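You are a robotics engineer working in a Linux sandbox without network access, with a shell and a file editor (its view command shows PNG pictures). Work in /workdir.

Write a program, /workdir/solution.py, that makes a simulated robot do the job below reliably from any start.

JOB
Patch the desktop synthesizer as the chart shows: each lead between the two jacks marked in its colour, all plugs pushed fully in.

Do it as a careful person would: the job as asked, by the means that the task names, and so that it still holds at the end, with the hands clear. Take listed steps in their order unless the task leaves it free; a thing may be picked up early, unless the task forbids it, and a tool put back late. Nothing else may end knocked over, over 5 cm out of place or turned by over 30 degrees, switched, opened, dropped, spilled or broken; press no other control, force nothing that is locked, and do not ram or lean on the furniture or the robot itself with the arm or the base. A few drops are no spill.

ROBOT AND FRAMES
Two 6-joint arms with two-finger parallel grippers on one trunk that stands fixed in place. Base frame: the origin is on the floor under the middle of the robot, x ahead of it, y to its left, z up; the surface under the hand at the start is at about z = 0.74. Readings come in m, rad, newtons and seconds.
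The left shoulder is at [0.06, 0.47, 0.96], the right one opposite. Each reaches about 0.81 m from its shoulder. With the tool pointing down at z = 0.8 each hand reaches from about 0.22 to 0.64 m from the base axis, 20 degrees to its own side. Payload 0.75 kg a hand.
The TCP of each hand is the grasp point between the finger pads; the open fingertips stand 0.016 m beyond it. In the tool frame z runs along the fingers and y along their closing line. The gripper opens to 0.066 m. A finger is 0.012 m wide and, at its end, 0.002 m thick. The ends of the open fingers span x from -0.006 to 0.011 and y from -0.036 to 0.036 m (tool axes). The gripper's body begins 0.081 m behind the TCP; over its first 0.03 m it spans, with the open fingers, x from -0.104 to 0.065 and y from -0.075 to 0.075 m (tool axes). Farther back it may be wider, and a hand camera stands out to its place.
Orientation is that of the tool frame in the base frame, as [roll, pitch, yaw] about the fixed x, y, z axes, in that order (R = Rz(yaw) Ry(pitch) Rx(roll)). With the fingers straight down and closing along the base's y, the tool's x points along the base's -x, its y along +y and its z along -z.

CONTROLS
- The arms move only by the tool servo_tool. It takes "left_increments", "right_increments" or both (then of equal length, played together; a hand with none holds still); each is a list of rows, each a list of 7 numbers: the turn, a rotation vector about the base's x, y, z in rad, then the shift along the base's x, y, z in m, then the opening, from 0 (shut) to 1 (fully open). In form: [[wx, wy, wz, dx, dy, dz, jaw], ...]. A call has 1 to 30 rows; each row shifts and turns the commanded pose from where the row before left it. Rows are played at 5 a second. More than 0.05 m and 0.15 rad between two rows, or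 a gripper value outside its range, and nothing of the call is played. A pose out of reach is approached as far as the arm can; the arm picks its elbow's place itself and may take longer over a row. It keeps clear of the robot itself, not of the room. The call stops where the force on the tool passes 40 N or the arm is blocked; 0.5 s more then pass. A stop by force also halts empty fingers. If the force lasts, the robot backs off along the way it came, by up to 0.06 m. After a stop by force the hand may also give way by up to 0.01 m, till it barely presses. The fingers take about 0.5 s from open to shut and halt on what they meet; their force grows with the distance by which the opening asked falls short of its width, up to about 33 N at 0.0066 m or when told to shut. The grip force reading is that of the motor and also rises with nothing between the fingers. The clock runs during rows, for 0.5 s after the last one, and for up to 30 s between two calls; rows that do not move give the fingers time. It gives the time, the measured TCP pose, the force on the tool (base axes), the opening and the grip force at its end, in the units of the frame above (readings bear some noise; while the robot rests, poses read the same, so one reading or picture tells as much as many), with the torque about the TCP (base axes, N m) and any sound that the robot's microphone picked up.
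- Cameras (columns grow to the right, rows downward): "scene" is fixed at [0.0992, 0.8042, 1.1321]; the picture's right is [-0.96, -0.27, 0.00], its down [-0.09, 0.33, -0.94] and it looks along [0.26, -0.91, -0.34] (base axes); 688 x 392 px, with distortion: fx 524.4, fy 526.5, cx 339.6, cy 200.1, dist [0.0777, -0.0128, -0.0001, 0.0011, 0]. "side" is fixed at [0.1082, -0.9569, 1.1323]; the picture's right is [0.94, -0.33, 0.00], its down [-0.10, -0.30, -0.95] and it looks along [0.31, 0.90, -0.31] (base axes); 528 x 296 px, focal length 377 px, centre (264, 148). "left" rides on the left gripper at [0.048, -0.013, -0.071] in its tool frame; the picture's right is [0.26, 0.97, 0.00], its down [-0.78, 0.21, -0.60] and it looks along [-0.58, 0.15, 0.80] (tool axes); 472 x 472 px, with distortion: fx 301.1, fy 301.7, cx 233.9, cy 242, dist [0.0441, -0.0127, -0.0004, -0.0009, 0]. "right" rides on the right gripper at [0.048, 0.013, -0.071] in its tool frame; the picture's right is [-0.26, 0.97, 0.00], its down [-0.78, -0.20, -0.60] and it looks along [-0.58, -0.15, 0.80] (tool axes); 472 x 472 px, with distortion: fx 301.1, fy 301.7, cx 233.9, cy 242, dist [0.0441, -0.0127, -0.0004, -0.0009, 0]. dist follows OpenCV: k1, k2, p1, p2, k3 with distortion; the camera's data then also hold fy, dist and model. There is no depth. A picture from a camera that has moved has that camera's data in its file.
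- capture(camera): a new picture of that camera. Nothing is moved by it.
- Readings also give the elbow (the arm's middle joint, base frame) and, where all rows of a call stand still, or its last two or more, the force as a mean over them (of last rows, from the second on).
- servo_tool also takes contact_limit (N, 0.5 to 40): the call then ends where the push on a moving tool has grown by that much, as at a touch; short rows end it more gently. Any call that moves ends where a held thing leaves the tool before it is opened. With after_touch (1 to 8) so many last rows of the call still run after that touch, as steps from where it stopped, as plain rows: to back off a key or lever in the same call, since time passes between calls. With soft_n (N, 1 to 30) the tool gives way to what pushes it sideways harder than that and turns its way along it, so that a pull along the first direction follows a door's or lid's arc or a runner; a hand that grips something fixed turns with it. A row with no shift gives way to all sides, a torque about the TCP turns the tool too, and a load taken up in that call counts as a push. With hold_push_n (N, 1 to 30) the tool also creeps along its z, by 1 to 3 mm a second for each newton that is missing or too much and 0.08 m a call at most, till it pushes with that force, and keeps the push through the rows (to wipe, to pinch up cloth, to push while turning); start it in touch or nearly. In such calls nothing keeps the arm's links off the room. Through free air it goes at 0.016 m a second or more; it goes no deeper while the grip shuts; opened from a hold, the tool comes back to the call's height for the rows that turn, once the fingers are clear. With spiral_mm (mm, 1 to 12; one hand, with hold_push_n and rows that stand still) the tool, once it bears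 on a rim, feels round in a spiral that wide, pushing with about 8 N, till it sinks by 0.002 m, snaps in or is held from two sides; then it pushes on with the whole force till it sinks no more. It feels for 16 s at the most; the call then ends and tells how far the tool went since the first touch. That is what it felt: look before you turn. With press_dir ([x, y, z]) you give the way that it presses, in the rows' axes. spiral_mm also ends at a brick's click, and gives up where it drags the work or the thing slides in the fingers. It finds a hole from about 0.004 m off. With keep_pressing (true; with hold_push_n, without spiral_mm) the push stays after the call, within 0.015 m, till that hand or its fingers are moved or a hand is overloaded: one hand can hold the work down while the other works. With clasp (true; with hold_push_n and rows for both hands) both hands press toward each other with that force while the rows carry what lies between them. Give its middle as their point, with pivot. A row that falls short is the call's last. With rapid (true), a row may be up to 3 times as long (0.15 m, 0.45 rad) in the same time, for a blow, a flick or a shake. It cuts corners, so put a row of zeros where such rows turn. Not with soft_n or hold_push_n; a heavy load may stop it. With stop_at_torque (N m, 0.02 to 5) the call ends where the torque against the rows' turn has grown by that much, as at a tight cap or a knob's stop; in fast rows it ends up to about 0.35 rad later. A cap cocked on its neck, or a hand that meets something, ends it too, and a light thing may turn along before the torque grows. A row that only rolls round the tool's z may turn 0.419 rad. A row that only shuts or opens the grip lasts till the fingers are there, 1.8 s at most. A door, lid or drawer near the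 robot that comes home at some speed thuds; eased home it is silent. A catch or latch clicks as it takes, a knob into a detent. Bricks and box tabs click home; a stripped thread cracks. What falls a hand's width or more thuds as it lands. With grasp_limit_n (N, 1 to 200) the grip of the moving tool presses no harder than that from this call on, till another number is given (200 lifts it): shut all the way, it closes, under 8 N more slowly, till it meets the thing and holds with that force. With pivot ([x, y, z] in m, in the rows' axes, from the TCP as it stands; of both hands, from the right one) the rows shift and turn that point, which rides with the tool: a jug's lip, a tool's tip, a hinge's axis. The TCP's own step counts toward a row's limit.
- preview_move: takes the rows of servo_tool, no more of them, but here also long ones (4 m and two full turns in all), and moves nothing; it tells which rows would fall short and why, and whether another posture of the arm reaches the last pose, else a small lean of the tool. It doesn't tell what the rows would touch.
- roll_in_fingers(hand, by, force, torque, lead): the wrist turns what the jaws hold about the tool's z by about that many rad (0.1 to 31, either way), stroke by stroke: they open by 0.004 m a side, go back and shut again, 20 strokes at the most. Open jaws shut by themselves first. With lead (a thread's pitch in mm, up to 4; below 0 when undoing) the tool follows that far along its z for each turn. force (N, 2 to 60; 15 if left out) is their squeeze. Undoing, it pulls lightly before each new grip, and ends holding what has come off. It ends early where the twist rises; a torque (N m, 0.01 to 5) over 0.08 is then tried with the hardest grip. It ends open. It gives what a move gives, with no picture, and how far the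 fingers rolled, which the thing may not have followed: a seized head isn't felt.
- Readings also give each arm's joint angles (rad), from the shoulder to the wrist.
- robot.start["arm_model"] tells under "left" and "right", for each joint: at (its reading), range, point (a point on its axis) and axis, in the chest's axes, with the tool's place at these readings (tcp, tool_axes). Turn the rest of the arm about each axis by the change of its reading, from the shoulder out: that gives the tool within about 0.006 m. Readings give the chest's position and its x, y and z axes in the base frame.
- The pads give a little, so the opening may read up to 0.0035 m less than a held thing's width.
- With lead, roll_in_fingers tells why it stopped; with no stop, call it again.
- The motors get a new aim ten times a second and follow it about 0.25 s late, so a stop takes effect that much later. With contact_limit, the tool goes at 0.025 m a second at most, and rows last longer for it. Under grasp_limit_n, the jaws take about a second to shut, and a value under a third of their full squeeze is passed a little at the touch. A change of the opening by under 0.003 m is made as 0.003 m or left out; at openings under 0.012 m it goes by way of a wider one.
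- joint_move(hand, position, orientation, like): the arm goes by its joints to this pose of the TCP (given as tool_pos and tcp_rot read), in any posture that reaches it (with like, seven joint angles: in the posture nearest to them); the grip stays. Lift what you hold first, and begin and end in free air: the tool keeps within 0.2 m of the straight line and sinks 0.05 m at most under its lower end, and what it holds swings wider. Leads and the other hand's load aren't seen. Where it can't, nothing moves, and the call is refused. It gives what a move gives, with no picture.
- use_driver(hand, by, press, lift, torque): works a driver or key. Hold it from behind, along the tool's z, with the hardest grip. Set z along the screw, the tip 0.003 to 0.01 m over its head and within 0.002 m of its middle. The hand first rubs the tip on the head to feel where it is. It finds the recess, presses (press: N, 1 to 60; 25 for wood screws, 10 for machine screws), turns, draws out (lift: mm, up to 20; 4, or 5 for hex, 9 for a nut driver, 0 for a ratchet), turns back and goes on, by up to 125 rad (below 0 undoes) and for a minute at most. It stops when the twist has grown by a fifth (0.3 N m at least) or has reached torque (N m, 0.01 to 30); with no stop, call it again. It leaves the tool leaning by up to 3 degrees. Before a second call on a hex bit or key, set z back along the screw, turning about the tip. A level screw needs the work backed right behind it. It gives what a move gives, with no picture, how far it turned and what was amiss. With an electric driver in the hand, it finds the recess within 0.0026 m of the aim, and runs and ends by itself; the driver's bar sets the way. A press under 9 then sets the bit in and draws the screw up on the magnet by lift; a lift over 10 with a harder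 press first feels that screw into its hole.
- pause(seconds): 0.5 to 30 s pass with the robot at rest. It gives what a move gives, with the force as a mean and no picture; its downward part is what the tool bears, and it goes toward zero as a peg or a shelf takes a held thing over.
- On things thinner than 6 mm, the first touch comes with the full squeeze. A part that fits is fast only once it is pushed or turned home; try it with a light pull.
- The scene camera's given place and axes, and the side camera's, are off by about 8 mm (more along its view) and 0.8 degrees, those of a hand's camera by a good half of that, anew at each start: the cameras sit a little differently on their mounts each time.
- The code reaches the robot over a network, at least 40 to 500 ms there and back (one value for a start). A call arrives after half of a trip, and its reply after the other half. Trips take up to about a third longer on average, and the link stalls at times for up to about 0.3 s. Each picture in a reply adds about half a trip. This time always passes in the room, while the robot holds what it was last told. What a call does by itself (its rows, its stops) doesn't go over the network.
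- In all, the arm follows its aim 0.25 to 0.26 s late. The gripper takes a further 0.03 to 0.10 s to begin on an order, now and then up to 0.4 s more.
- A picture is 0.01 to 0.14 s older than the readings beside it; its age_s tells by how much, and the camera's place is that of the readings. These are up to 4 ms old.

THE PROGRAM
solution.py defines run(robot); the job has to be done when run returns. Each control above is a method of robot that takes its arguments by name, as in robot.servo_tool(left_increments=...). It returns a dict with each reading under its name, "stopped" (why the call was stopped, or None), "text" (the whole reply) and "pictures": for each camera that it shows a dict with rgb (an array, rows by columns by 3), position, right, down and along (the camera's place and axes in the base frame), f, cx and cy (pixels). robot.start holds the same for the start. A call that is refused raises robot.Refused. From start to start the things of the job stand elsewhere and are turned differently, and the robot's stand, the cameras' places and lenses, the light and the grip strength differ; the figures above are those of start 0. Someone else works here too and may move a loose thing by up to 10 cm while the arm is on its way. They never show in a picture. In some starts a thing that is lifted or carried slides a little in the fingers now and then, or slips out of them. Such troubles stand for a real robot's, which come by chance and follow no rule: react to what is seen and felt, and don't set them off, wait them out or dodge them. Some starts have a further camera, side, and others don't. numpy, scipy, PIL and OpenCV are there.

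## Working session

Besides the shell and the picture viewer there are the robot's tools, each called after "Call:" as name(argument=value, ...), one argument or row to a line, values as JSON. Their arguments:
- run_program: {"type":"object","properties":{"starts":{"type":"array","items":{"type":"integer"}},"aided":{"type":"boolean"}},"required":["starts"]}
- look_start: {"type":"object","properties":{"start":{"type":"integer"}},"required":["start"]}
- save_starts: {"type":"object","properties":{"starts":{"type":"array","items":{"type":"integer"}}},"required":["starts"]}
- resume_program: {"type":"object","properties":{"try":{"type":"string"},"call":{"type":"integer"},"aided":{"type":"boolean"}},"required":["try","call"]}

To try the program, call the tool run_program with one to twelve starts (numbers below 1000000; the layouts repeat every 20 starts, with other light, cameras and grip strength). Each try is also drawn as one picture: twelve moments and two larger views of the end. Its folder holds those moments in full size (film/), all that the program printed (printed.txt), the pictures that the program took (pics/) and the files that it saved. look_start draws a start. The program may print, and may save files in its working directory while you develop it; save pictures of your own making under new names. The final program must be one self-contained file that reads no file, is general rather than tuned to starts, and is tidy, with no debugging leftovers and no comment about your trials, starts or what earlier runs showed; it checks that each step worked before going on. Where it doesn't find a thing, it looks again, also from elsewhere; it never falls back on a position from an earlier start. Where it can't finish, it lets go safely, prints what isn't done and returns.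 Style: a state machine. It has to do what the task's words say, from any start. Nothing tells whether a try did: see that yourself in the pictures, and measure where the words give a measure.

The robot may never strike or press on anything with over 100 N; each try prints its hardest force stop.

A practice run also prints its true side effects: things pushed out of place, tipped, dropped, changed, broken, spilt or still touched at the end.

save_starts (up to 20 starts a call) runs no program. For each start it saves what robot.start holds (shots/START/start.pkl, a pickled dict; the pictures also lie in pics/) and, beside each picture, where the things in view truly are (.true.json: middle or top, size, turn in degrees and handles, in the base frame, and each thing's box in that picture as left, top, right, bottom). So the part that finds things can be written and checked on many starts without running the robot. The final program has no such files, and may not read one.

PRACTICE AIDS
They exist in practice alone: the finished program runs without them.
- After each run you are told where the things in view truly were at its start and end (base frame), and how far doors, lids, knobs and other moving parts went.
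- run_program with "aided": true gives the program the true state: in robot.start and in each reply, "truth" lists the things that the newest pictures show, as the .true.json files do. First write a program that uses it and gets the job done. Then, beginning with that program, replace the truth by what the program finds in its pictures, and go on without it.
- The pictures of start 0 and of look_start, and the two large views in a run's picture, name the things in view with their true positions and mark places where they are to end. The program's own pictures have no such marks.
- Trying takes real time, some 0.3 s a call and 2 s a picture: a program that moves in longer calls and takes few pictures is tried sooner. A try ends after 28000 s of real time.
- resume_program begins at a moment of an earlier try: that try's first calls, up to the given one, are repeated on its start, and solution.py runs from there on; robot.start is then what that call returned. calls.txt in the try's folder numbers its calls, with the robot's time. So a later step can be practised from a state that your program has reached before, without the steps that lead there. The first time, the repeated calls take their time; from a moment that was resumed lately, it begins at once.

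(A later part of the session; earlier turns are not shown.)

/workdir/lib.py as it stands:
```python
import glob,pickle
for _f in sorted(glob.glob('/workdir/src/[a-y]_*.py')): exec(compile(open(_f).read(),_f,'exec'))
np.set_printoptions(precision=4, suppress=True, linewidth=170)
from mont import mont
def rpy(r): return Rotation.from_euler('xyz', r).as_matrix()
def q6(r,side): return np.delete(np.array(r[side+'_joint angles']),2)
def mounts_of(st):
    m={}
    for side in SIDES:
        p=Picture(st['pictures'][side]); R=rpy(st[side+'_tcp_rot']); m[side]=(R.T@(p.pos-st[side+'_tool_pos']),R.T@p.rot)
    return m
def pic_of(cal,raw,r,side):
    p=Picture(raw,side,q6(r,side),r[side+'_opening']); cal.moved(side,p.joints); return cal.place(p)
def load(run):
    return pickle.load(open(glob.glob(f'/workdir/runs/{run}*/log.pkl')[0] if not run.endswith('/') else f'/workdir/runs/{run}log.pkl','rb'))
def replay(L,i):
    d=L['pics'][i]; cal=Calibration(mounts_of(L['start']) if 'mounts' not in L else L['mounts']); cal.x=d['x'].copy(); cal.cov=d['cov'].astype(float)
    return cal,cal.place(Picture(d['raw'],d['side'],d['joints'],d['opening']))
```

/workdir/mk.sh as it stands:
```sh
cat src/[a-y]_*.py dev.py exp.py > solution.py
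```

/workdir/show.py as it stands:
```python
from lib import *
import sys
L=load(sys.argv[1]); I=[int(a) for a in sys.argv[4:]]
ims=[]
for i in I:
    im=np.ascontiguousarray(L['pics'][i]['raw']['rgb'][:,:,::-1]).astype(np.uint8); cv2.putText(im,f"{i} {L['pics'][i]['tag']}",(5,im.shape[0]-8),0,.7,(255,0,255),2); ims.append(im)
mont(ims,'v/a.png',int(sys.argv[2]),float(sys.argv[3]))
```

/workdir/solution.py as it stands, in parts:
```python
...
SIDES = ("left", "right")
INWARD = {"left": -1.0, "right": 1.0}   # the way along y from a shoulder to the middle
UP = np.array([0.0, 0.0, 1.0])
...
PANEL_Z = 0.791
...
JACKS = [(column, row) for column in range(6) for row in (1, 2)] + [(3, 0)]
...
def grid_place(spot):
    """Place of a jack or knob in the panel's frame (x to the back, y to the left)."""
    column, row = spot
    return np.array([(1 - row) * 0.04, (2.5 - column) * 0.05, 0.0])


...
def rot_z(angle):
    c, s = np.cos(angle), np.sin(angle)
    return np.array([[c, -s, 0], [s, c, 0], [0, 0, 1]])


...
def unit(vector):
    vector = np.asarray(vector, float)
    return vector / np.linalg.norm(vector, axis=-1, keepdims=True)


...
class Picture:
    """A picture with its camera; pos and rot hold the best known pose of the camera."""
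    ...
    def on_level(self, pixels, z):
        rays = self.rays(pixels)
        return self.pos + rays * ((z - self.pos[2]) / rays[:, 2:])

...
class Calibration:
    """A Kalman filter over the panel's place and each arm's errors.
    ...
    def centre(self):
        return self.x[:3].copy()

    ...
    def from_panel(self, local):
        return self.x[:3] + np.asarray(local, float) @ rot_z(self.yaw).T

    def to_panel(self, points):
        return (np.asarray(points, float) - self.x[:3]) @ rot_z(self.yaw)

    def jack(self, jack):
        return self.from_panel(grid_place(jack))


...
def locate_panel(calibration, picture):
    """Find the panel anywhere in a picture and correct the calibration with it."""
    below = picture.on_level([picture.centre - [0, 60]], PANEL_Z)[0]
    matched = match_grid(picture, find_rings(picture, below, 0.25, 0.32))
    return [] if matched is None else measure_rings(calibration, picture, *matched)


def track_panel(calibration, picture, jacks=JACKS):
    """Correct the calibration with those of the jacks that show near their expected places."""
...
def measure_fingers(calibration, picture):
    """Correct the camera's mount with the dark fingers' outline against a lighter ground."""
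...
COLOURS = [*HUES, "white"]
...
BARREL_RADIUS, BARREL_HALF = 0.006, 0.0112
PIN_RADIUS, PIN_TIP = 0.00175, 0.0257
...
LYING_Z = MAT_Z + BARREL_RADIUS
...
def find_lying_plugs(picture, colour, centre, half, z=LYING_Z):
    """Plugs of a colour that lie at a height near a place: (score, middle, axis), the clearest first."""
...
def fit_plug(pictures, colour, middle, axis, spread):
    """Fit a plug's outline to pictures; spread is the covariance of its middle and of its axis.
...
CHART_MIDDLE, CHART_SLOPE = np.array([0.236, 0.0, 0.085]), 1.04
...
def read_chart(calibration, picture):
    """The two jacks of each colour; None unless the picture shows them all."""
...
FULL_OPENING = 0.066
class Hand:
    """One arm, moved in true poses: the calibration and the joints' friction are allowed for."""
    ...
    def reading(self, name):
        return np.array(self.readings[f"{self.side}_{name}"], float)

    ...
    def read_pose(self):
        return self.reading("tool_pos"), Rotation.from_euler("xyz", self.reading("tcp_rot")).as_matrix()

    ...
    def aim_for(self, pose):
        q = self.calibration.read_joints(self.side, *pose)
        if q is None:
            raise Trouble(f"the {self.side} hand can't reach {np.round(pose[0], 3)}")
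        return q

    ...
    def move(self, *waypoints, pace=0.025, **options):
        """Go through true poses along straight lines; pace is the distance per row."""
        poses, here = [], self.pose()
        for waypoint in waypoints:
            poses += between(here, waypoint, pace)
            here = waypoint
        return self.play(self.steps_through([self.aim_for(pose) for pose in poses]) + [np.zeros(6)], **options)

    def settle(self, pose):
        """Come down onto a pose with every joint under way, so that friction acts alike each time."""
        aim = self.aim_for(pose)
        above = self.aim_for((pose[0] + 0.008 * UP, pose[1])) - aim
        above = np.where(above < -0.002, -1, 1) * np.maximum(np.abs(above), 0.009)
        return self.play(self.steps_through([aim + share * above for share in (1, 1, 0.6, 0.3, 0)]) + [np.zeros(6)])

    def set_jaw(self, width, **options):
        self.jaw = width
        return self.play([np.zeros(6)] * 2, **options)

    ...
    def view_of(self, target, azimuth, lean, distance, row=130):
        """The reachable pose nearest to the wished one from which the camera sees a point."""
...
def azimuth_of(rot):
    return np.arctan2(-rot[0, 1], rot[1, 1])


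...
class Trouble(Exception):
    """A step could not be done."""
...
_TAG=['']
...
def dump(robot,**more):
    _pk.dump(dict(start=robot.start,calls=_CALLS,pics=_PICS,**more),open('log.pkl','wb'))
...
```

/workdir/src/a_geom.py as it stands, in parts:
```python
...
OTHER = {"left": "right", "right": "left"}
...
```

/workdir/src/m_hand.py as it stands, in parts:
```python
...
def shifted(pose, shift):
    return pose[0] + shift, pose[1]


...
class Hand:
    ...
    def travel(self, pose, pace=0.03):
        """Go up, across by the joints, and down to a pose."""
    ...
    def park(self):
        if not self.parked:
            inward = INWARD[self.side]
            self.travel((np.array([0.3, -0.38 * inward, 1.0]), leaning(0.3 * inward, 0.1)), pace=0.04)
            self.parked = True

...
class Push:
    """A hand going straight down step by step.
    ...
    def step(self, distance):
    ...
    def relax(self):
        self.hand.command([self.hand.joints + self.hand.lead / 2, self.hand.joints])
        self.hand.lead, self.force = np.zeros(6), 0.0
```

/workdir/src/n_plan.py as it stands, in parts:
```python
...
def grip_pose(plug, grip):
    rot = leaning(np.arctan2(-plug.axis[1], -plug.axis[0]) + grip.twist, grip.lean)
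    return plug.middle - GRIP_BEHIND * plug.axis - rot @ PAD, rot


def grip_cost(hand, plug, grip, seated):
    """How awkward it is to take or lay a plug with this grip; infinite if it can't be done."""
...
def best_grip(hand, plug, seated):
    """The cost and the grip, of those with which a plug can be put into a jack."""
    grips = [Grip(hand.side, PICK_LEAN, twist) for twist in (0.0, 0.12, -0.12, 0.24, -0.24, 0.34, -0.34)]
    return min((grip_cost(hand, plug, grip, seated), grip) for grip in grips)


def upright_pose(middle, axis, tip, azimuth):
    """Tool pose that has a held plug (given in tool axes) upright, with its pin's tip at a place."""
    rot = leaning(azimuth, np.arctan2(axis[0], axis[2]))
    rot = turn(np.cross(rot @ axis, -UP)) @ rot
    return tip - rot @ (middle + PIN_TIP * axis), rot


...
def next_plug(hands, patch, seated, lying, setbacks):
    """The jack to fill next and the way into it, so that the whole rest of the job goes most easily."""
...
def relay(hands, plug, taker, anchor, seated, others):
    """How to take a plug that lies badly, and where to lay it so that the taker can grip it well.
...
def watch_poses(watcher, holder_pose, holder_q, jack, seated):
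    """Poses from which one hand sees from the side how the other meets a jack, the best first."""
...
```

View /workdir/v/a.png

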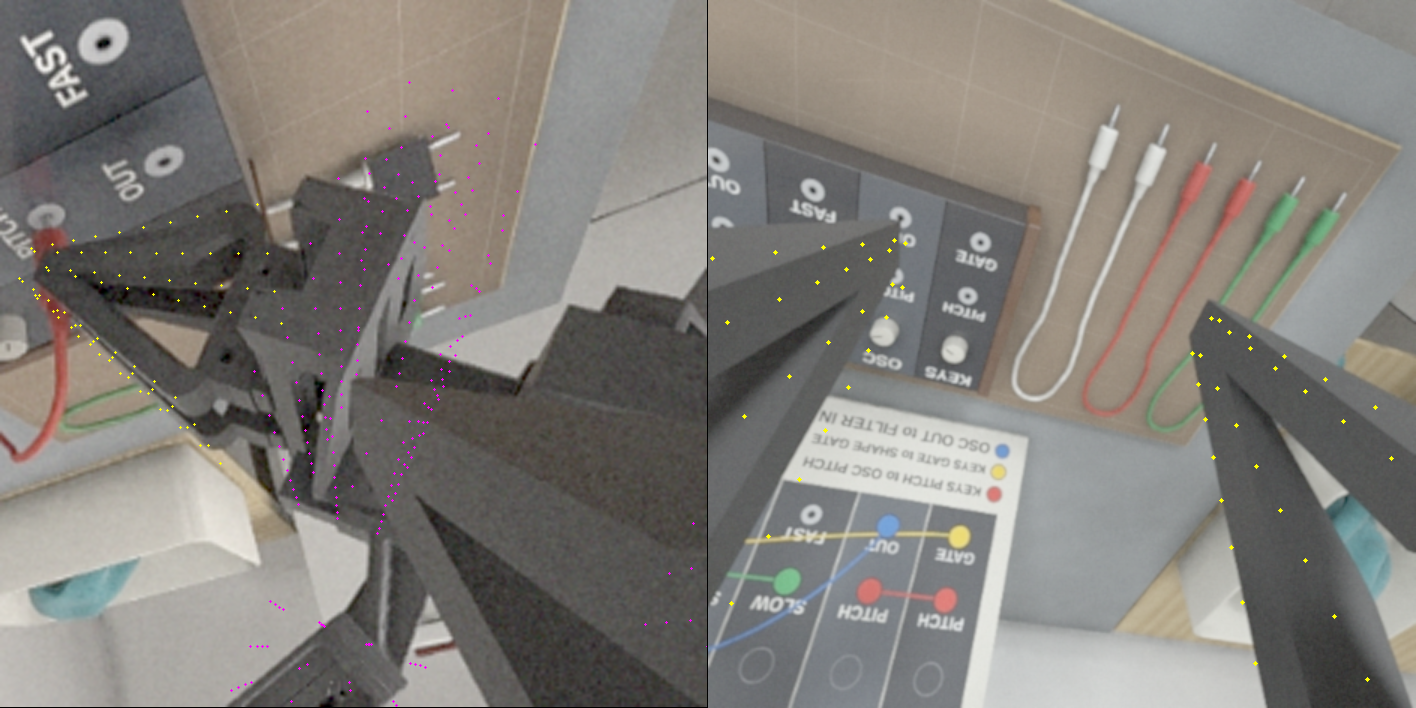

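```bash
cd /workdir && cat > src/p_job.py <<'EOF'


# --------------------------------------------------------------------------
# The job
# --------------------------------------------------------------------------

HOVER = 0.0025                          # height of the pin's tip over the jack while it is lined up
PIN_LENGTH = PIN_TIP - BARREL_HALF
# Places round the synthesizer, in the panel's frame, where a plug is looked for.
SEARCH_PLACES = [(x, sign * y) for sign in (-1, 1)
                 for x, y in ((-0.12, 0.28), (-0.13, 0.09), (0.0, 0.27), (0.0, 0.08), (0.1, 0.28), (-0.05, 0.42), (0.1, 0.1))]


def mounts_of(readings):
    """Each hand camera's pose in its tool's frame, as the robot states it."""
    mounts = {}
    for side in SIDES:
        picture = Picture(readings["pictures"][side])
        rot = Rotation.from_euler("xyz", readings[f"{side}_tcp_rot"]).as_matrix()
        mounts[side] = rot.T @ (picture.pos - readings[f"{side}_tool_pos"]), rot.T @ picture.rot
    return mounts


def spread_of(place, direction):
    return np.diag(np.concatenate([np.broadcast_to(place, 3), np.broadcast_to(direction, 3)]) ** 2)


class Job:
    """A state machine: each state is a method that does one step and gives the next state."""

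    def __init__(self, robot):
        readings = dict(robot.start)
        self.calibration = Calibration(mounts_of(readings))
        self.hands = {side: Hand(robot, side, self.calibration, readings) for side in SIDES}
        self.patch = {}                                     # jack -> colour, from the chart
        self.seated = {}                                    # jack -> colour, once the plug is home
        self.lying = {colour: [] for colour in COLOURS}     # the free plugs, as last seen
        self.failures = []                                  # (jack, way in) of each attempt that failed
        self.jack = self.way = None                         # the task at hand
        self.plug = self.grip = self.laid = None            # the plug to take, how, and where to lay it
        self.held = None                                    # the plug in the fingers, in tool axes
        self.watches = []                                   # poses left from which to watch it go in
        self.drift = np.zeros(3)
        self.tip = None
        self.tries = 0

    def run(self):
        state = self.survey
        while state is not None:
            try:
                state = state()
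            except Trouble as trouble:
                print(trouble)
                state = self.recover

    @property
    def hand(self):
        return self.hands[self.grip.side]

    @property
    def watcher(self):
        return self.hands[OTHER[self.grip.side]]

    def alone(self, side):
        """The hand of this side, with the other one out of its way."""
        self.hands[OTHER[side]].park()
        return self.hands[side]

    def look(self, hand):
        picture = hand.look()
        picture.rings = track_panel(self.calibration, picture, [jack for jack in JACKS if jack not in self.seated])
        return picture

    def look_from(self, hand, local, azimuth, lean, distance, row=130):
        """A picture of a place in the panel's frame; the azimuth counts toward the robot's middle."""
        hand.travel(hand.view_of(self.calibration.from_panel(local), azimuth * INWARD[hand.side], lean, distance, row), pace=0.04)
        return self.look(hand)

    # ---- getting to know the place ----

    def survey(self):
        for side in SIDES:
            hand = self.alone(side)
            outward = -INWARD[side]
            for offset in ((0, 0), (0, 0.1), (0, -0.1), (0.08, 0), (-0.08, 0), (0.08, 0.18), (-0.08, 0.18), (0.08, -0.18), (-0.08, -0.18)):
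                target = self.calibration.from_panel([offset[0], outward * (offset[1] + 0.02), 0])
                hand.travel(hand.view_of(target, -0.26 * outward, 0.1, 0.3, 150), pace=0.04)
                if len(locate_panel(self.calibration, hand.look())) >= 5:
                    break
            else:
                raise Trouble("the synthesizer was not found")
            self.look_from(hand, [0, 0.05 * outward, 0], -0.3, 0.55, 0.24, 100)
            self.look_from(hand, [-0.03, 0.15 * outward, 0], 0.0, -0.45, 0.2, 150)
            picture = self.look_from(hand, [-0.115, 0.28 * outward, LYING_Z - PANEL_Z], 0.0, -0.5, 0.2, 120)
            measure_fingers(self.calibration, picture)
            for colour in COLOURS:
                self.lying[colour] += self.plugs_in(picture, colour)[:2]
        return self.study_chart

    def study_chart(self):
        nearer = "left" if self.calibration.centre[1] > 0 else "right"
        for lean, distance, row in ((0.75, 0.38, 155), (0.6, 0.36, 170), (0.9, 0.33, 175)):
            for side in (nearer, OTHER[nearer]):
                picture = self.look_from(self.alone(side), CHART_MIDDLE, 0.1, lean, distance, row)
                patch = read_chart(self.calibration, picture)
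                if patch is not None:
                    self.patch = {jack: colour for colour, jacks in patch.items() for jack in jacks}
                    return self.choose
        raise Trouble("the chart could not be read")

    # ---- finding and taking a plug ----

    def choose(self):
        if len(self.seated) == len(self.patch):
            return self.finish

        def setbacks(jack, way):
            return sum(0.7 * (jack == failed) * np.exp(-abs(way.azimuth - tried.azimuth) / 0.2) * (way.side == tried.side)
                       for failed, tried in self.failures)

        self.jack, self.way = next_plug(self.hands, self.patch, self.seated, self.lying, setbacks)
        return self.find

    def plugs_in(self, picture, colour, near=None, half=0.2):
        """The free plugs of a colour that a picture shows, the clearest first."""
        calibration = self.calibration
        if near is None:
            near = picture.on_level([picture.centre - [0, 90]], LYING_Z)[0]
        standing = [calibration.jack(jack) + height * UP for jack in self.seated if self.seated[jack] == colour
                    for height in (-0.01, 0.0, 0.01, 0.02)]
        found = []
        for z, on_panel in ((LYING_Z, False), (calibration.centre[2] + BARREL_RADIUS, True)):
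            for score, middle, axis in find_lying_plugs(picture, colour, near, half, z):
                local = calibration.to_panel(middle)
                over_case = np.all((local[:2] > CASE_LOW[:2]) & (local[:2] < CASE_HIGH[:2]))
                sight = unit(middle - picture.pos)
                if (score > (0.78 if colour == "white" else 0.62) and over_case == on_panel and local[0] < 0.15 and middle[0] > PLATFORM_X
                        and all(np.linalg.norm(np.cross(point - picture.pos, sight)) > 0.008 for point in standing)):
                    found.append((score, Plug(colour, middle, axis)))
        return [plug for _, plug in sorted(found, key=lambda entry: -entry[0])]

    def find(self):
        colour, calibration = self.patch[self.jack], self.calibration
        known = [calibration.to_panel(plug.middle)[:2] for plug in self.lying[colour]]
        start = known[0] if known else grid_place(self.jack)[:2]
        for place in known + sorted(SEARCH_PLACES, key=lambda place: np.linalg.norm(start - place)):
            local = [*place, LYING_Z - PANEL_Z]
            y = calibration.from_panel(local)[1]
            side = self.way.side if abs(y) < 0.15 else "left" if y > 0 else "right"
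            picture = self.look_from(self.alone(side), local, 0.1, -0.3, 0.22, 130)
            plugs = self.plugs_in(picture, colour)[:2]
            if plugs:
                self.lying[colour] = plugs
                return self.plan_grip
        raise Trouble(f"no free {colour} plug was found")

    def plan_grip(self):
        colour, taker, ring = self.patch[self.jack], self.hands[self.way.side], self.calibration.jack(self.jack)
        options = [(*best_grip(taker, plug, self.seated), plug) for plug in self.lying[colour]]
        cost, self.grip, self.plug = min(options, key=lambda option: min(option[0], 9) + np.linalg.norm(option[2].middle - ring) / 0.02)
        self.laid = None
        if cost == np.inf:
            others = [plug for plugs in self.lying.values() for plug in plugs if plug is not self.plug]
            ends = [plug.middle for plug in others if plug.colour == colour]
            ends += [self.calibration.jack(jack) for jack in self.seated if self.seated[jack] == colour]
            self.grip, self.laid = relay(self.hands, self.plug, taker.side, [*ends, ring][0], self.seated, others)
        return self.pick

    def sight_plug(self, hand, plug, within):
        """Look again at a lying plug from close by; None if it is no longer there."""
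        picture = hand.look()
        measure_fingers(self.calibration, picture)
        seen = [(np.linalg.norm(middle - plug.middle) - 0.01 * axis @ plug.axis, middle, axis)
                for _, middle, axis in find_lying_plugs(picture, plug.colour, plug.middle, 0.055, plug.middle[2])]
        _, middle, axis = min(seen, key=lambda entry: entry[0], default=(0, plug.middle, plug.axis))
        if np.linalg.norm(middle - plug.middle) > within:
            return None
        fits = [fit_plug([picture], plug.colour, middle, way * axis, spread_of((0.003, 0.003, 0.0002), (0.1, 0.1, 0.01))) for way in (1, -1)]
        middle, axis, count = max(fits, key=lambda fit: fit[2] + 4 * fit[1] @ plug.axis)
        return Plug(plug.colour, np.append(middle[:2], plug.middle[2]), unit(axis * [1, 1, 0])) if count >= 14 else None

    def pick(self):
        hand, plug = self.alone(self.grip.side), self.plug
        hand.jaw = PICK_OPENING
        hand.travel(shifted(grip_pose(plug, self.grip), 0.04 * UP))
        for height, within in ((0.016, 0.025), (0.016, 0.012), (0.016, 0.008)):
            before, plug = plug, self.sight_plug(hand, plug, within)
            if plug is None or grip_cost(hand, plug, self.grip, self.seated) == np.inf:
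                return self.find
            pose = grip_pose(plug, self.grip)
            if np.linalg.norm(hand.pose()[0] - pose[0] - height * UP) < 0.004:
                break
            hand.settle(shifted(pose, height * UP))
        hand.settle(shifted(pose, 0.004 * UP))
        push = Push(hand, PAD)
        while push.force < 1.5 and push.depth < 0.02:
            push.step(0.003)
        hand.set_jaw(0.0)
        if not 0.007 < hand.opening < 0.0135:
            raise Trouble(f"the {plug.colour} plug was missed")
        self.held = Plug(plug.colour, pose[1].T @ (plug.middle - pose[0]), pose[1].T @ plug.axis)
        self.lying[plug.colour] = [other for other in self.lying[plug.colour] if other is not self.plug]
        hand.move(shifted(hand.pose(), 0.03 * UP), pace=0.01)
        return self.carry if self.laid is None else self.lay

    def lay(self):
        hand = self.hand
        pose = grip_pose(self.laid, self.grip)
        hand.travel(shifted(pose, 0.015 * UP), pace=0.025)
        hand.settle(shifted(pose, 0.008 * UP))
        push = Push(hand, PAD)
        while push.force < 1.5 and push.depth < 0.025:
            push.step(0.003)
        hand.set_jaw(PICK_OPENING)
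        self.held = None
        self.lying[self.laid.colour].insert(0, self.laid)
        hand.move(shifted(hand.pose(), 0.03 * UP), pace=0.01)
        return self.find

    # ---- putting it in ----

    def over_jack(self, offset):
        return upright_pose(self.held.middle, self.held.axis, self.calibration.jack(self.jack) + offset, self.way.azimuth)

    def carry(self):
        hand, pose = self.hand, self.over_jack(0.02 * UP)
        hand.travel(pose, pace=0.025)
        low = self.over_jack(np.zeros(3))
        self.watches = watch_poses(self.watcher, low, hand.aim_for(low), self.jack, self.seated)
        self.drift, self.tries = np.zeros(3), 0
        return self.watch

    def watch(self):
        if not self.watches:
            raise Trouble("the plug could not be seen over its jack")
        self.watcher.jaw = FULL_OPENING
        self.watcher.travel(self.watches.pop(0))
        return self.line_up

    def measure(self):
        """See the held plug with both cameras: its tip from the jack, and its axis; None if unclear."""
        pictures = [self.look(self.hand), self.look(self.watcher)]
        pos, rot = self.calibration.place(pictures[0]).tool_pos, pictures[0].tool_rot
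        colour, middle, axis = self.held
        middle, axis, count = fit_plug(pictures, colour, pos + rot @ middle, rot @ axis, spread_of(0.002, 0.1))
        if count < 30:
            return None
        self.held = Plug(colour, rot.T @ (middle - pos), rot.T @ axis)
        return middle + PIN_TIP * axis - self.calibration.jack(self.jack), axis

    def line_up(self):
        for _ in range(8):
            seen = self.measure()
            if seen is None:
                return self.watch
            self.tip, axis = seen
            off = np.linalg.norm((self.tip + self.drift)[:2])
            if off < 0.0007 and self.tip[2] < HOVER + 0.0015 and np.linalg.norm(axis[:2]) < 0.03:
                return self.enter
            self.hand.settle(self.over_jack((HOVER if self.tip[2] < 0.012 or off < 0.004 else 0.006) * UP - self.drift))
        raise Trouble("the plug could not be lined up with its jack")

    def enter(self):
        hand = self.hand
        push = Push(hand, self.held.middle)
        while push.force < 4 and push.depth < self.tip[2] + 0.005:
            push.step(0.002)
        seen = self.measure()
        if seen is not None and seen[0][2] < -0.0009 and np.linalg.norm(seen[0][:2]) < 0.0015:
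            while not push.snapped and push.force < (30 if push.depth > self.tip[2] + 0.004 else 10):
                push.step(0.004)
            self.measure()
        push.relax()
        if push.snapped:
            return self.release
        self.tries += 1
        if self.tries >= 4 or push.depth > self.tip[2] + 0.006:
            raise Trouble("the plug did not go in")
        if seen is not None:
            self.drift = (self.drift + (seen[0] - self.tip) * [1, 1, 0]) / 2
        hand.move(shifted(hand.pose(), (push.depth + 0.002) * UP), pace=0.004)
        return self.line_up

    def release(self):
        hand = self.hand
        hand.set_jaw(RELEASE_OPENING)
        self.seated[self.jack], self.held = self.held.colour, None
        pose = hand.pose()
        hand.move(shifted(pose, -0.03 * pose[1][:, 2]), pace=0.008)
        self.look(hand), self.look(self.watcher)
        self.watcher.park()
        return self.choose

    def recover(self):
        return None

    def finish(self):
        for hand in self.hands.values():
            hand.park()
        return None


def run(robot):
    Job(robot).run()
EOF
cat > dev.py <<'EOF'


import pickle as _pk, traceback as _tb, time as _time, functools as _ft, builtins as _bi
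np.set_printoptions(precision=4, suppress=True, linewidth=250)
_OUT=open('out.txt','w'); _CALLS=[]; _PICS=[]; _T=[0]; _STATES=[]; _TAG=['']; _BASE=[0]; _JOB=[None]
def note(*a):
    _bi.print(f'[{_BASE[0]+len(_CALLS)} p{len(_PICS)-1}]',*a,file=_OUT,flush=True)
def print(*a): note('PRINT',*a); _bi.print(*a)
def _mm(v): return (np.asarray(v)*1000).round(1)
class Spy:
    def __init__(s,r): s.r=r; s.start=r.start; s.Refused=r.Refused; s.truth=None
    def __getattr__(s,n):
        def f(**k):
            rep=getattr(s.r,n)(**k); _T[0]=rep.get('time',_T[0])
            _CALLS.append((n,k,{a:b for a,b in rep.items() if a not in('pictures','truth')})); s.last=rep
            if n=='capture': s.raw=rep['pictures'][k['camera']]; s.truth=rep.get('truth')
            if rep.get('stopped'): note('STOP',rep['stopped'])
            ex=[l for l in rep['text'].split('\n') if not l.startswith(('left','right','chest','time','taken','stopped'))]
            if n=='servo_tool' and ex: note('TEXT',ex)
            return rep
        return f
def _wrap(owner,name,after):
    g=globals(); old=g[name] if owner is None else getattr(owner,name)
    @_ft.wraps(old)
    def new(*a,**k):
        r=old(*a,**k)
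        try: after(r,*a,**k)
        except Exception: note('DEVERR',_tb.format_exc())
        return r
    g.__setitem__(name,new) if owner is None else setattr(owner,name,new)
def _looked(p,self):
    c=self.calibration; raw=dict(self.robot.raw); raw['rgb']=np.asarray(raw['rgb'],np.uint8)
    _PICS.append(dict(raw=raw,side=self.side,joints=p.joints,opening=p.opening,x=c.x.copy(),cov=c.cov.astype(np.float32),call=_BASE[0]+len(_CALLS),truth=self.robot.truth,tag=_TAG[0],state=len(_STATES)-1))
_wrap(Hand,'look',_looked)
_LAST={}
_wrap(None,'track_panel',lambda r,c,p,*a: _LAST.__setitem__(p.side,r))
_wrap(None,'fit_plug',lambda r,*a,**k: _LAST.__setitem__('fit',r))
def _true(job,colour,place):
    T=[t for t in (job.hands['left'].robot.truth or []) if t['name']==colour+' patch plug']
    if not T: return ''
    t=min(T,key=lambda t:np.linalg.norm(np.array(t['centre'])-place)); return f"T{t['centre']} {t.get('tilt','')}"
def _measured(r,job):
    s=job.grip.side; rings=''.join(f"{len(_LAST[k])}{'+' if job.jack in _LAST[k] else '-'}" for k in (s,OTHER[s])); Rz=rot_z(job.way.azimuth)
    if r is None: note('  meas NONE',rings,_LAST['fit'][2]); return
    note('  meas',rings,_LAST['fit'][2],'tip',_mm(r[0]@Rz),'tilt',np.degrees(r[1]@Rz)[:2].round(1),'held',_mm(job.held.middle),round(np.degrees(np.arctan2(job.held.axis[0],job.held.axis[2])),1),_true(job,job.held.colour,_LAST['fit'][0]) if r[0][2]<-.006 else '')
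_wrap(Job,'measure',_measured)
_wrap(Job,'sight_plug',lambda r,job,h,plug,w: note('  sight',None if r is None else (_mm(r.middle-plug.middle)[:2],round(np.degrees(np.arctan2(r.axis[1],r.axis[0])))),_LAST.get('fit',[0]*3)[2]))
_STEPS=[]
def _stepped(r,p,d):
    pos,rot=p.hand.read_pose(); Rz=rot_z(azimuth_of(rot))
    _STEPS.append(f"{p.depth*1000:.1f}/{p.force:.0f}/{p.hand.reading('ft_force')[2]:.0f}({(((pos-p.start[0])@Rz)[0]*1000):.1f},{(((pos-p.start[0])@Rz)[1]*1000):.1f})"+('!' if p.snapped else ''))
_wrap(Push,'step',_stepped)
def _freeze(x):
    if isinstance(x,tuple) and hasattr(x,'_fields'): return ('NT',type(x).__name__,[_freeze(v) for v in x])
    if isinstance(x,Counter): return ('CT',dict(x))
    if isinstance(x,dict): return ('D',[(_freeze(k),_freeze(v)) for k,v in x.items()])
    if isinstance(x,list): return ('L',[_freeze(v) for v in x])
    if isinstance(x,set): return ('S',[_freeze(v) for v in x])
    if isinstance(x,tuple): return ('T',[_freeze(v) for v in x])
    return ('V',x.copy() if isinstance(x,np.ndarray) else x)
def _thaw(x):
    k=x[0]
    if k=='NT': return globals()[x[1]](*[_thaw(v) for v in x[2]])
    if k=='CT': return Counter(x[1])
    if k=='D': return {_thaw(a):_thaw(b) for a,b in x[1]}
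    if k in 'LTS': return dict(L=list,T=tuple,S=set)[k](_thaw(v) for v in x[1])
    return x[1]
def _snapshot(job):
    return dict(job=_freeze({k:v for k,v in job.__dict__.items() if k not in('hands','calibration')}),cal=_freeze(job.calibration.__dict__),
        hands={s:_freeze({k:v for k,v in h.__dict__.items() if k not in('robot','calibration','readings')}) for s,h in job.hands.items()},
        readings={k:v for k,v in job.hands['left'].readings.items() if k not in('pictures','truth','arm_model')})
def _restore(job,S):
    job.__dict__.update(_thaw(S['job'])); job.calibration.__dict__.update(_thaw(S['cal']))
    for s,h in job.hands.items(): h.__dict__.update(_thaw(S['hands'][s]))
    job.hands['left'].readings.update(S['readings'])
    if job.plug is not None:
        for v in job.lying.values():
            for k,p in enumerate(v):
                if np.allclose(p.middle,job.plug.middle): job.plug=p
class _Halt(BaseException): pass
def _state(name):
    old=getattr(Job,name)
    @_ft.wraps(old)
    def new(job):
        _TAG[0]=name; _STATES.append(dict(name=name,call=_BASE[0]+len(_CALLS),time=_T[0],**_snapshot(job)))
        if HALT(job,name): raise _Halt
        info=''
        if name=='find': info=f"{job.patch[job.jack]} {job.jack} {job.way.side} az{job.way.azimuth:.1f} t{_T[0]:.0f}"
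        if name=='pick': info=f"{job.grip.side} {job.grip.lean} tw{job.grip.twist:.2f} at {_mm(job.calibration.to_panel(job.plug.middle)).round(0)} {np.degrees(np.arctan2(job.plug.axis[1],job.plug.axis[0])):.0f}"+('' if job.laid is None else f" -> {_mm(job.calibration.to_panel(job.laid.middle)).round(0)} {np.degrees(np.arctan2(job.laid.axis[1],job.laid.axis[0])):.0f}")
        if name in('carry','lay'): info=f"open {job.hand.opening} {job.hand.reading('finger_force')}"
        if name not in('plan_grip','choose'): note(f'#{len(_STATES)-1}',name,info)
        try: return old(job)
        finally:
            if _STEPS: note('  push',' '.join(_STEPS)); _STEPS.clear()
    setattr(Job,name,new)
for _n in 'survey study_chart choose find plan_grip pick lay carry watch line_up enter release recover finish press_home check inspect give_up'.split():
    if hasattr(Job,_n): _state(_n)
RESUME=None
def HALT(job,name): return False
def run(robot):
    robot=Spy(robot); t0=_time.time()
    if RESUME:
        L=_pk.load(open(f'/workdir/runs/{RESUME[0]}/states.pkl','rb')); S=L['states'][RESUME[1]]; robot.start=L['start']; _BASE[0]=S['call']
    job=Job(robot)
    if RESUME: _restore(job,S); job.survey=getattr(job,RESUME[2] if len(RESUME)>2 else S['name'])
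    try: job.run()
    except _Halt: note('HALT')
    except Exception: note(_tb.format_exc()); _bi.print(_tb.format_exc())
    note('END',len(job.seated),'t',_T[0],'real',round(_time.time()-t0))
    _pk.dump(dict(start=robot.start,states=_STATES),open('states.pkl','wb'))
    _pk.dump(dict(start=robot.start,calls=_CALLS,pics=_PICS,states=_STATES,mounts=job.calibration.mounts),open('log.pkl','wb'))
EOF
cat > exp.py <<'EOF'
def HALT(job,name): return len(job.seated)>=2 and name=='find'
EOF
sh mk.sh; python3 -c "import ast;ast.parse(open('solution.py').read())"
```

```text
(no output)
```

Call:
run_program(
  starts=[2],
  aided=true,
)

```text
start 2: the program ran to its end; ended at 190 s after 114 calls; force stops 0; side effects: patch red a is still touched; patch red a does not stay where it was left; picture: runs/016_start2/film.png
truly, at the start (base frame, m): green patch lead middle [0.47, 0.312, 0.751]; green patch plug middle [0.34, 0.331, 0.755], turned -91.0 degrees; green patch plug middle [0.339, 0.296, 0.755], turned -91.0 degrees; red patch lead middle [0.469, 0.242, 0.751]; red patch plug middle [0.339, 0.261, 0.755], turned -91.0 degrees; red patch plug middle [0.338, 0.226, 0.755], turned -91.0 degrees; white patch lead middle [0.469, 0.172, 0.751]; white patch plug middle [0.338, 0.191, 0.755], turned -91.0 degrees; white patch plug middle [0.338, 0.156, 0.755], turned -91.0 degrees; yellow patch lead middle [0.464, -0.248, 0.751]; yellow patch plug middle [0.333, -0.229, 0.755], turned -91.0 degrees; yellow patch plug middle [0.333, -0.264, 0.755], turned -91.0 degrees; orange patch lead middle [0.463, -0.318, 0.751]; orange patch plug middle [0.332, -0.299, 0.755], turned -91.0 degrees; orange patch plug middle [0.332, -0.334, 0.755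], turned -91.0 degrees; blue patch lead middle [0.462, -0.388, 0.751]
truly, at the end (base frame, m): green patch lead middle [0.47, 0.312, 0.751]; green patch plug middle [0.339, 0.331, 0.755], turned -90.0 degrees; green patch plug middle [0.339, 0.296, 0.755], turned -90.0 degrees; red patch lead middle [0.531, 0.053, 0.83]; red patch plug middle [0.454, 0.092, 0.819], turned 134.0 degrees; red patch plug middle [0.455, 0.04, 0.801], turned -112.0 degrees; white patch lead middle [0.468, 0.172, 0.751]; white patch plug middle [0.338, 0.191, 0.755], turned -91.0 degrees; white patch plug middle [0.338, 0.157, 0.755], turned -90.0 degrees; yellow patch lead middle [0.463, -0.248, 0.751]; yellow patch plug middle [0.333, -0.229, 0.755], turned -91.0 degrees; yellow patch plug middle [0.332, -0.264, 0.755], turned -91.0 degrees; orange patch lead middle [0.463, -0.318, 0.751]; orange patch plug middle [0.332, -0.299, 0.755], turned -91.0 degrees; orange patch plug middle [0.332, -0.334, 0.755], turned -91.0 degrees; blue patch lead middle [0.462, -0.388, 0.751]
the plug could not be lined up with its jack
```

```bash
cd /workdir; sed 's/np.float64//g; s/array//g' runs/016_start2/out.txt | cut -c1-420
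```

```text
[0 p-1] #0 survey 
[18 p7] #1 study_chart 
[20 p8] #3 find red (1, 1) left az-0.2 t41
[23 p9] #5 pick left -0.72 tw0.00 at [-112.  259.  -37.] -180
[25 p10]   sight (([2.1, 0.3]), 180) 24
[27 p11]   sight (([0.9, 0.1]), 180) 22
[33 p11]   push 2.5/1/3(-0.2,0.2) 5.3/1/4(0.5,0.0) 5.5/4/10(0.6,0.0)
[33 p11] #6 carry open 0.0107 33.4
[35 p11] #7 watch 
[36 p11] #8 line_up 
[38 p13]   meas 2+6+ 48 tip [-4.5 -4.4 19.8] tilt [-4.4  0.2] held [ 8.5 -0.4 11.8] 53.8 
[41 p15]   meas 3+5+ 49 tip [2.4 0.7 8.4] tilt [1.6 0.6] held [ 8.5 -0.4 11.9] 52.5 
[44 p17]   meas 3+5+ 50 tip [-1.1 -1.   2.4] tilt [-1.4 -0.4] held [ 8.5 -0.4 11.7] 54.1 
[47 p19]   meas 3+5+ 47 tip [-0.5  0.1  2.4] tilt [0.9 0.2] held [ 8.4 -0.4 11.8] 53.2 
[47 p19] #9 enter 
[57 p21]   meas 3+4+ 47 tip [-0.5 -0.1 -4.7] tilt [-0.3  0.7] held [ 8.5 -0.4 11.5] 54.6 
[61 p21] TEXT ['heard: snap']
[63 p23]   meas 3-3- 50 tip [ -0.4   0.1 -13.4] tilt [-0.9  0.7] held [ 8.4 -0.3 11.3] 55.3 T[0.454, 0.04, 0.801] 1
[64 p23]   push 1.0/1/2(0.8,-0.3) 3.1/0/2(0.9,-0.4) 5.1/0/5(1.0,-0.4) 5.1/2/7(1.3,-0.5) 5.2/3/7(1.6,-0.8) 6.0/3/8(1.5,-0.6) 6.8/4/6(1.5,-0.4) 7.5/5/8(1.7,-0.8) 10.5/5/8(1.9,-0.5) 11.8/7/9(2.1,-0.7) 12.7/8/13(2.3,-0.7) 17.0/8/10(2.2,-0.1)!
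[64 p23] #10 release 
[69 p25] #12 find red (0, 1) left az-0.1 t118
[71 p26] #14 pick left -0.72 tw0.24 at [-104.  293.  -38.] 138
[73 p27]   sight (([ 0.4, -0.1]), 137) 24
[75 p28]   sight (([0.6, 0. ]), 138) 22
[81 p28]   push 3.4/0/3(0.0,0.0) 5.8/1/6(-0.1,0.1) 6.0/5/12(0.1,0.1)
[81 p28] #15 carry open 0.0107 32.9
[83 p28] #16 watch 
[84 p28] #17 line_up 
[86 p30]   meas NONE 1+4+ 27
[86 p30] #18 watch 
[87 p30] #19 line_up 
[89 p32]   meas NONE 1+6+ 25
[89 p32] #20 watch 
[90 p32] #21 line_up 
[92 p34]   meas 1+3+ 38 tip [-2.6 -4.2 16.3] tilt [ 0.3 -0.5] held [ 6.7 -2.  11.6] 49.0 
[95 p36]   meas 1+3+ 36 tip [ 1.9 -2.3  8.9] tilt [ 2.9 -2.5] held [ 6.8 -1.6 11.2] 46.0 
[98 p38]   meas 1+3+ 36 tip [ 1.  -1.9  2.5] tilt [ 4.4 -7.3] held [ 7.1 -0.7 10.8] 41.8 
[101 p40]   meas 1+3+ 44 tip [-1.2 -0.6  2.5] tilt [ 2.9 -1.8] held [ 7.5 -0.5  9.8] 38.7 
[104 p42]   meas 1+3+ 43 tip [-1.5  0.7  2. ] tilt [-1.2 -0.2] held [ 7.5 -0.5  9.4] 39.8 
[107 p44]   meas 1+3+ 45 tip [-0.6 -0.2  2.6] tilt [-2.   0.1] held [ 7.4 -0.5  9.4] 42.0 
[110 p46]   meas 1+3+ 44 tip [-1.   0.1  1.1] tilt [0.2 0.3] held [ 7.4 -0.5  9.6] 41.5 
[113 p48]   meas 1+3+ 44 tip [ 1.2 -0.3  2.7] tilt [2.5 0.3] held [ 7.6 -0.5  9.4] 39.4 
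[114 p48] PRINT the plug could not be lined up with its jack
[114 p48] #22 recover 
[114 p48] END 1 t 190.3 real 460
```

```bash
cd /workdir && python3 show.py 016 4 0.7 8 26 27 28 29 30 47 48
```

```text
(no output)
```

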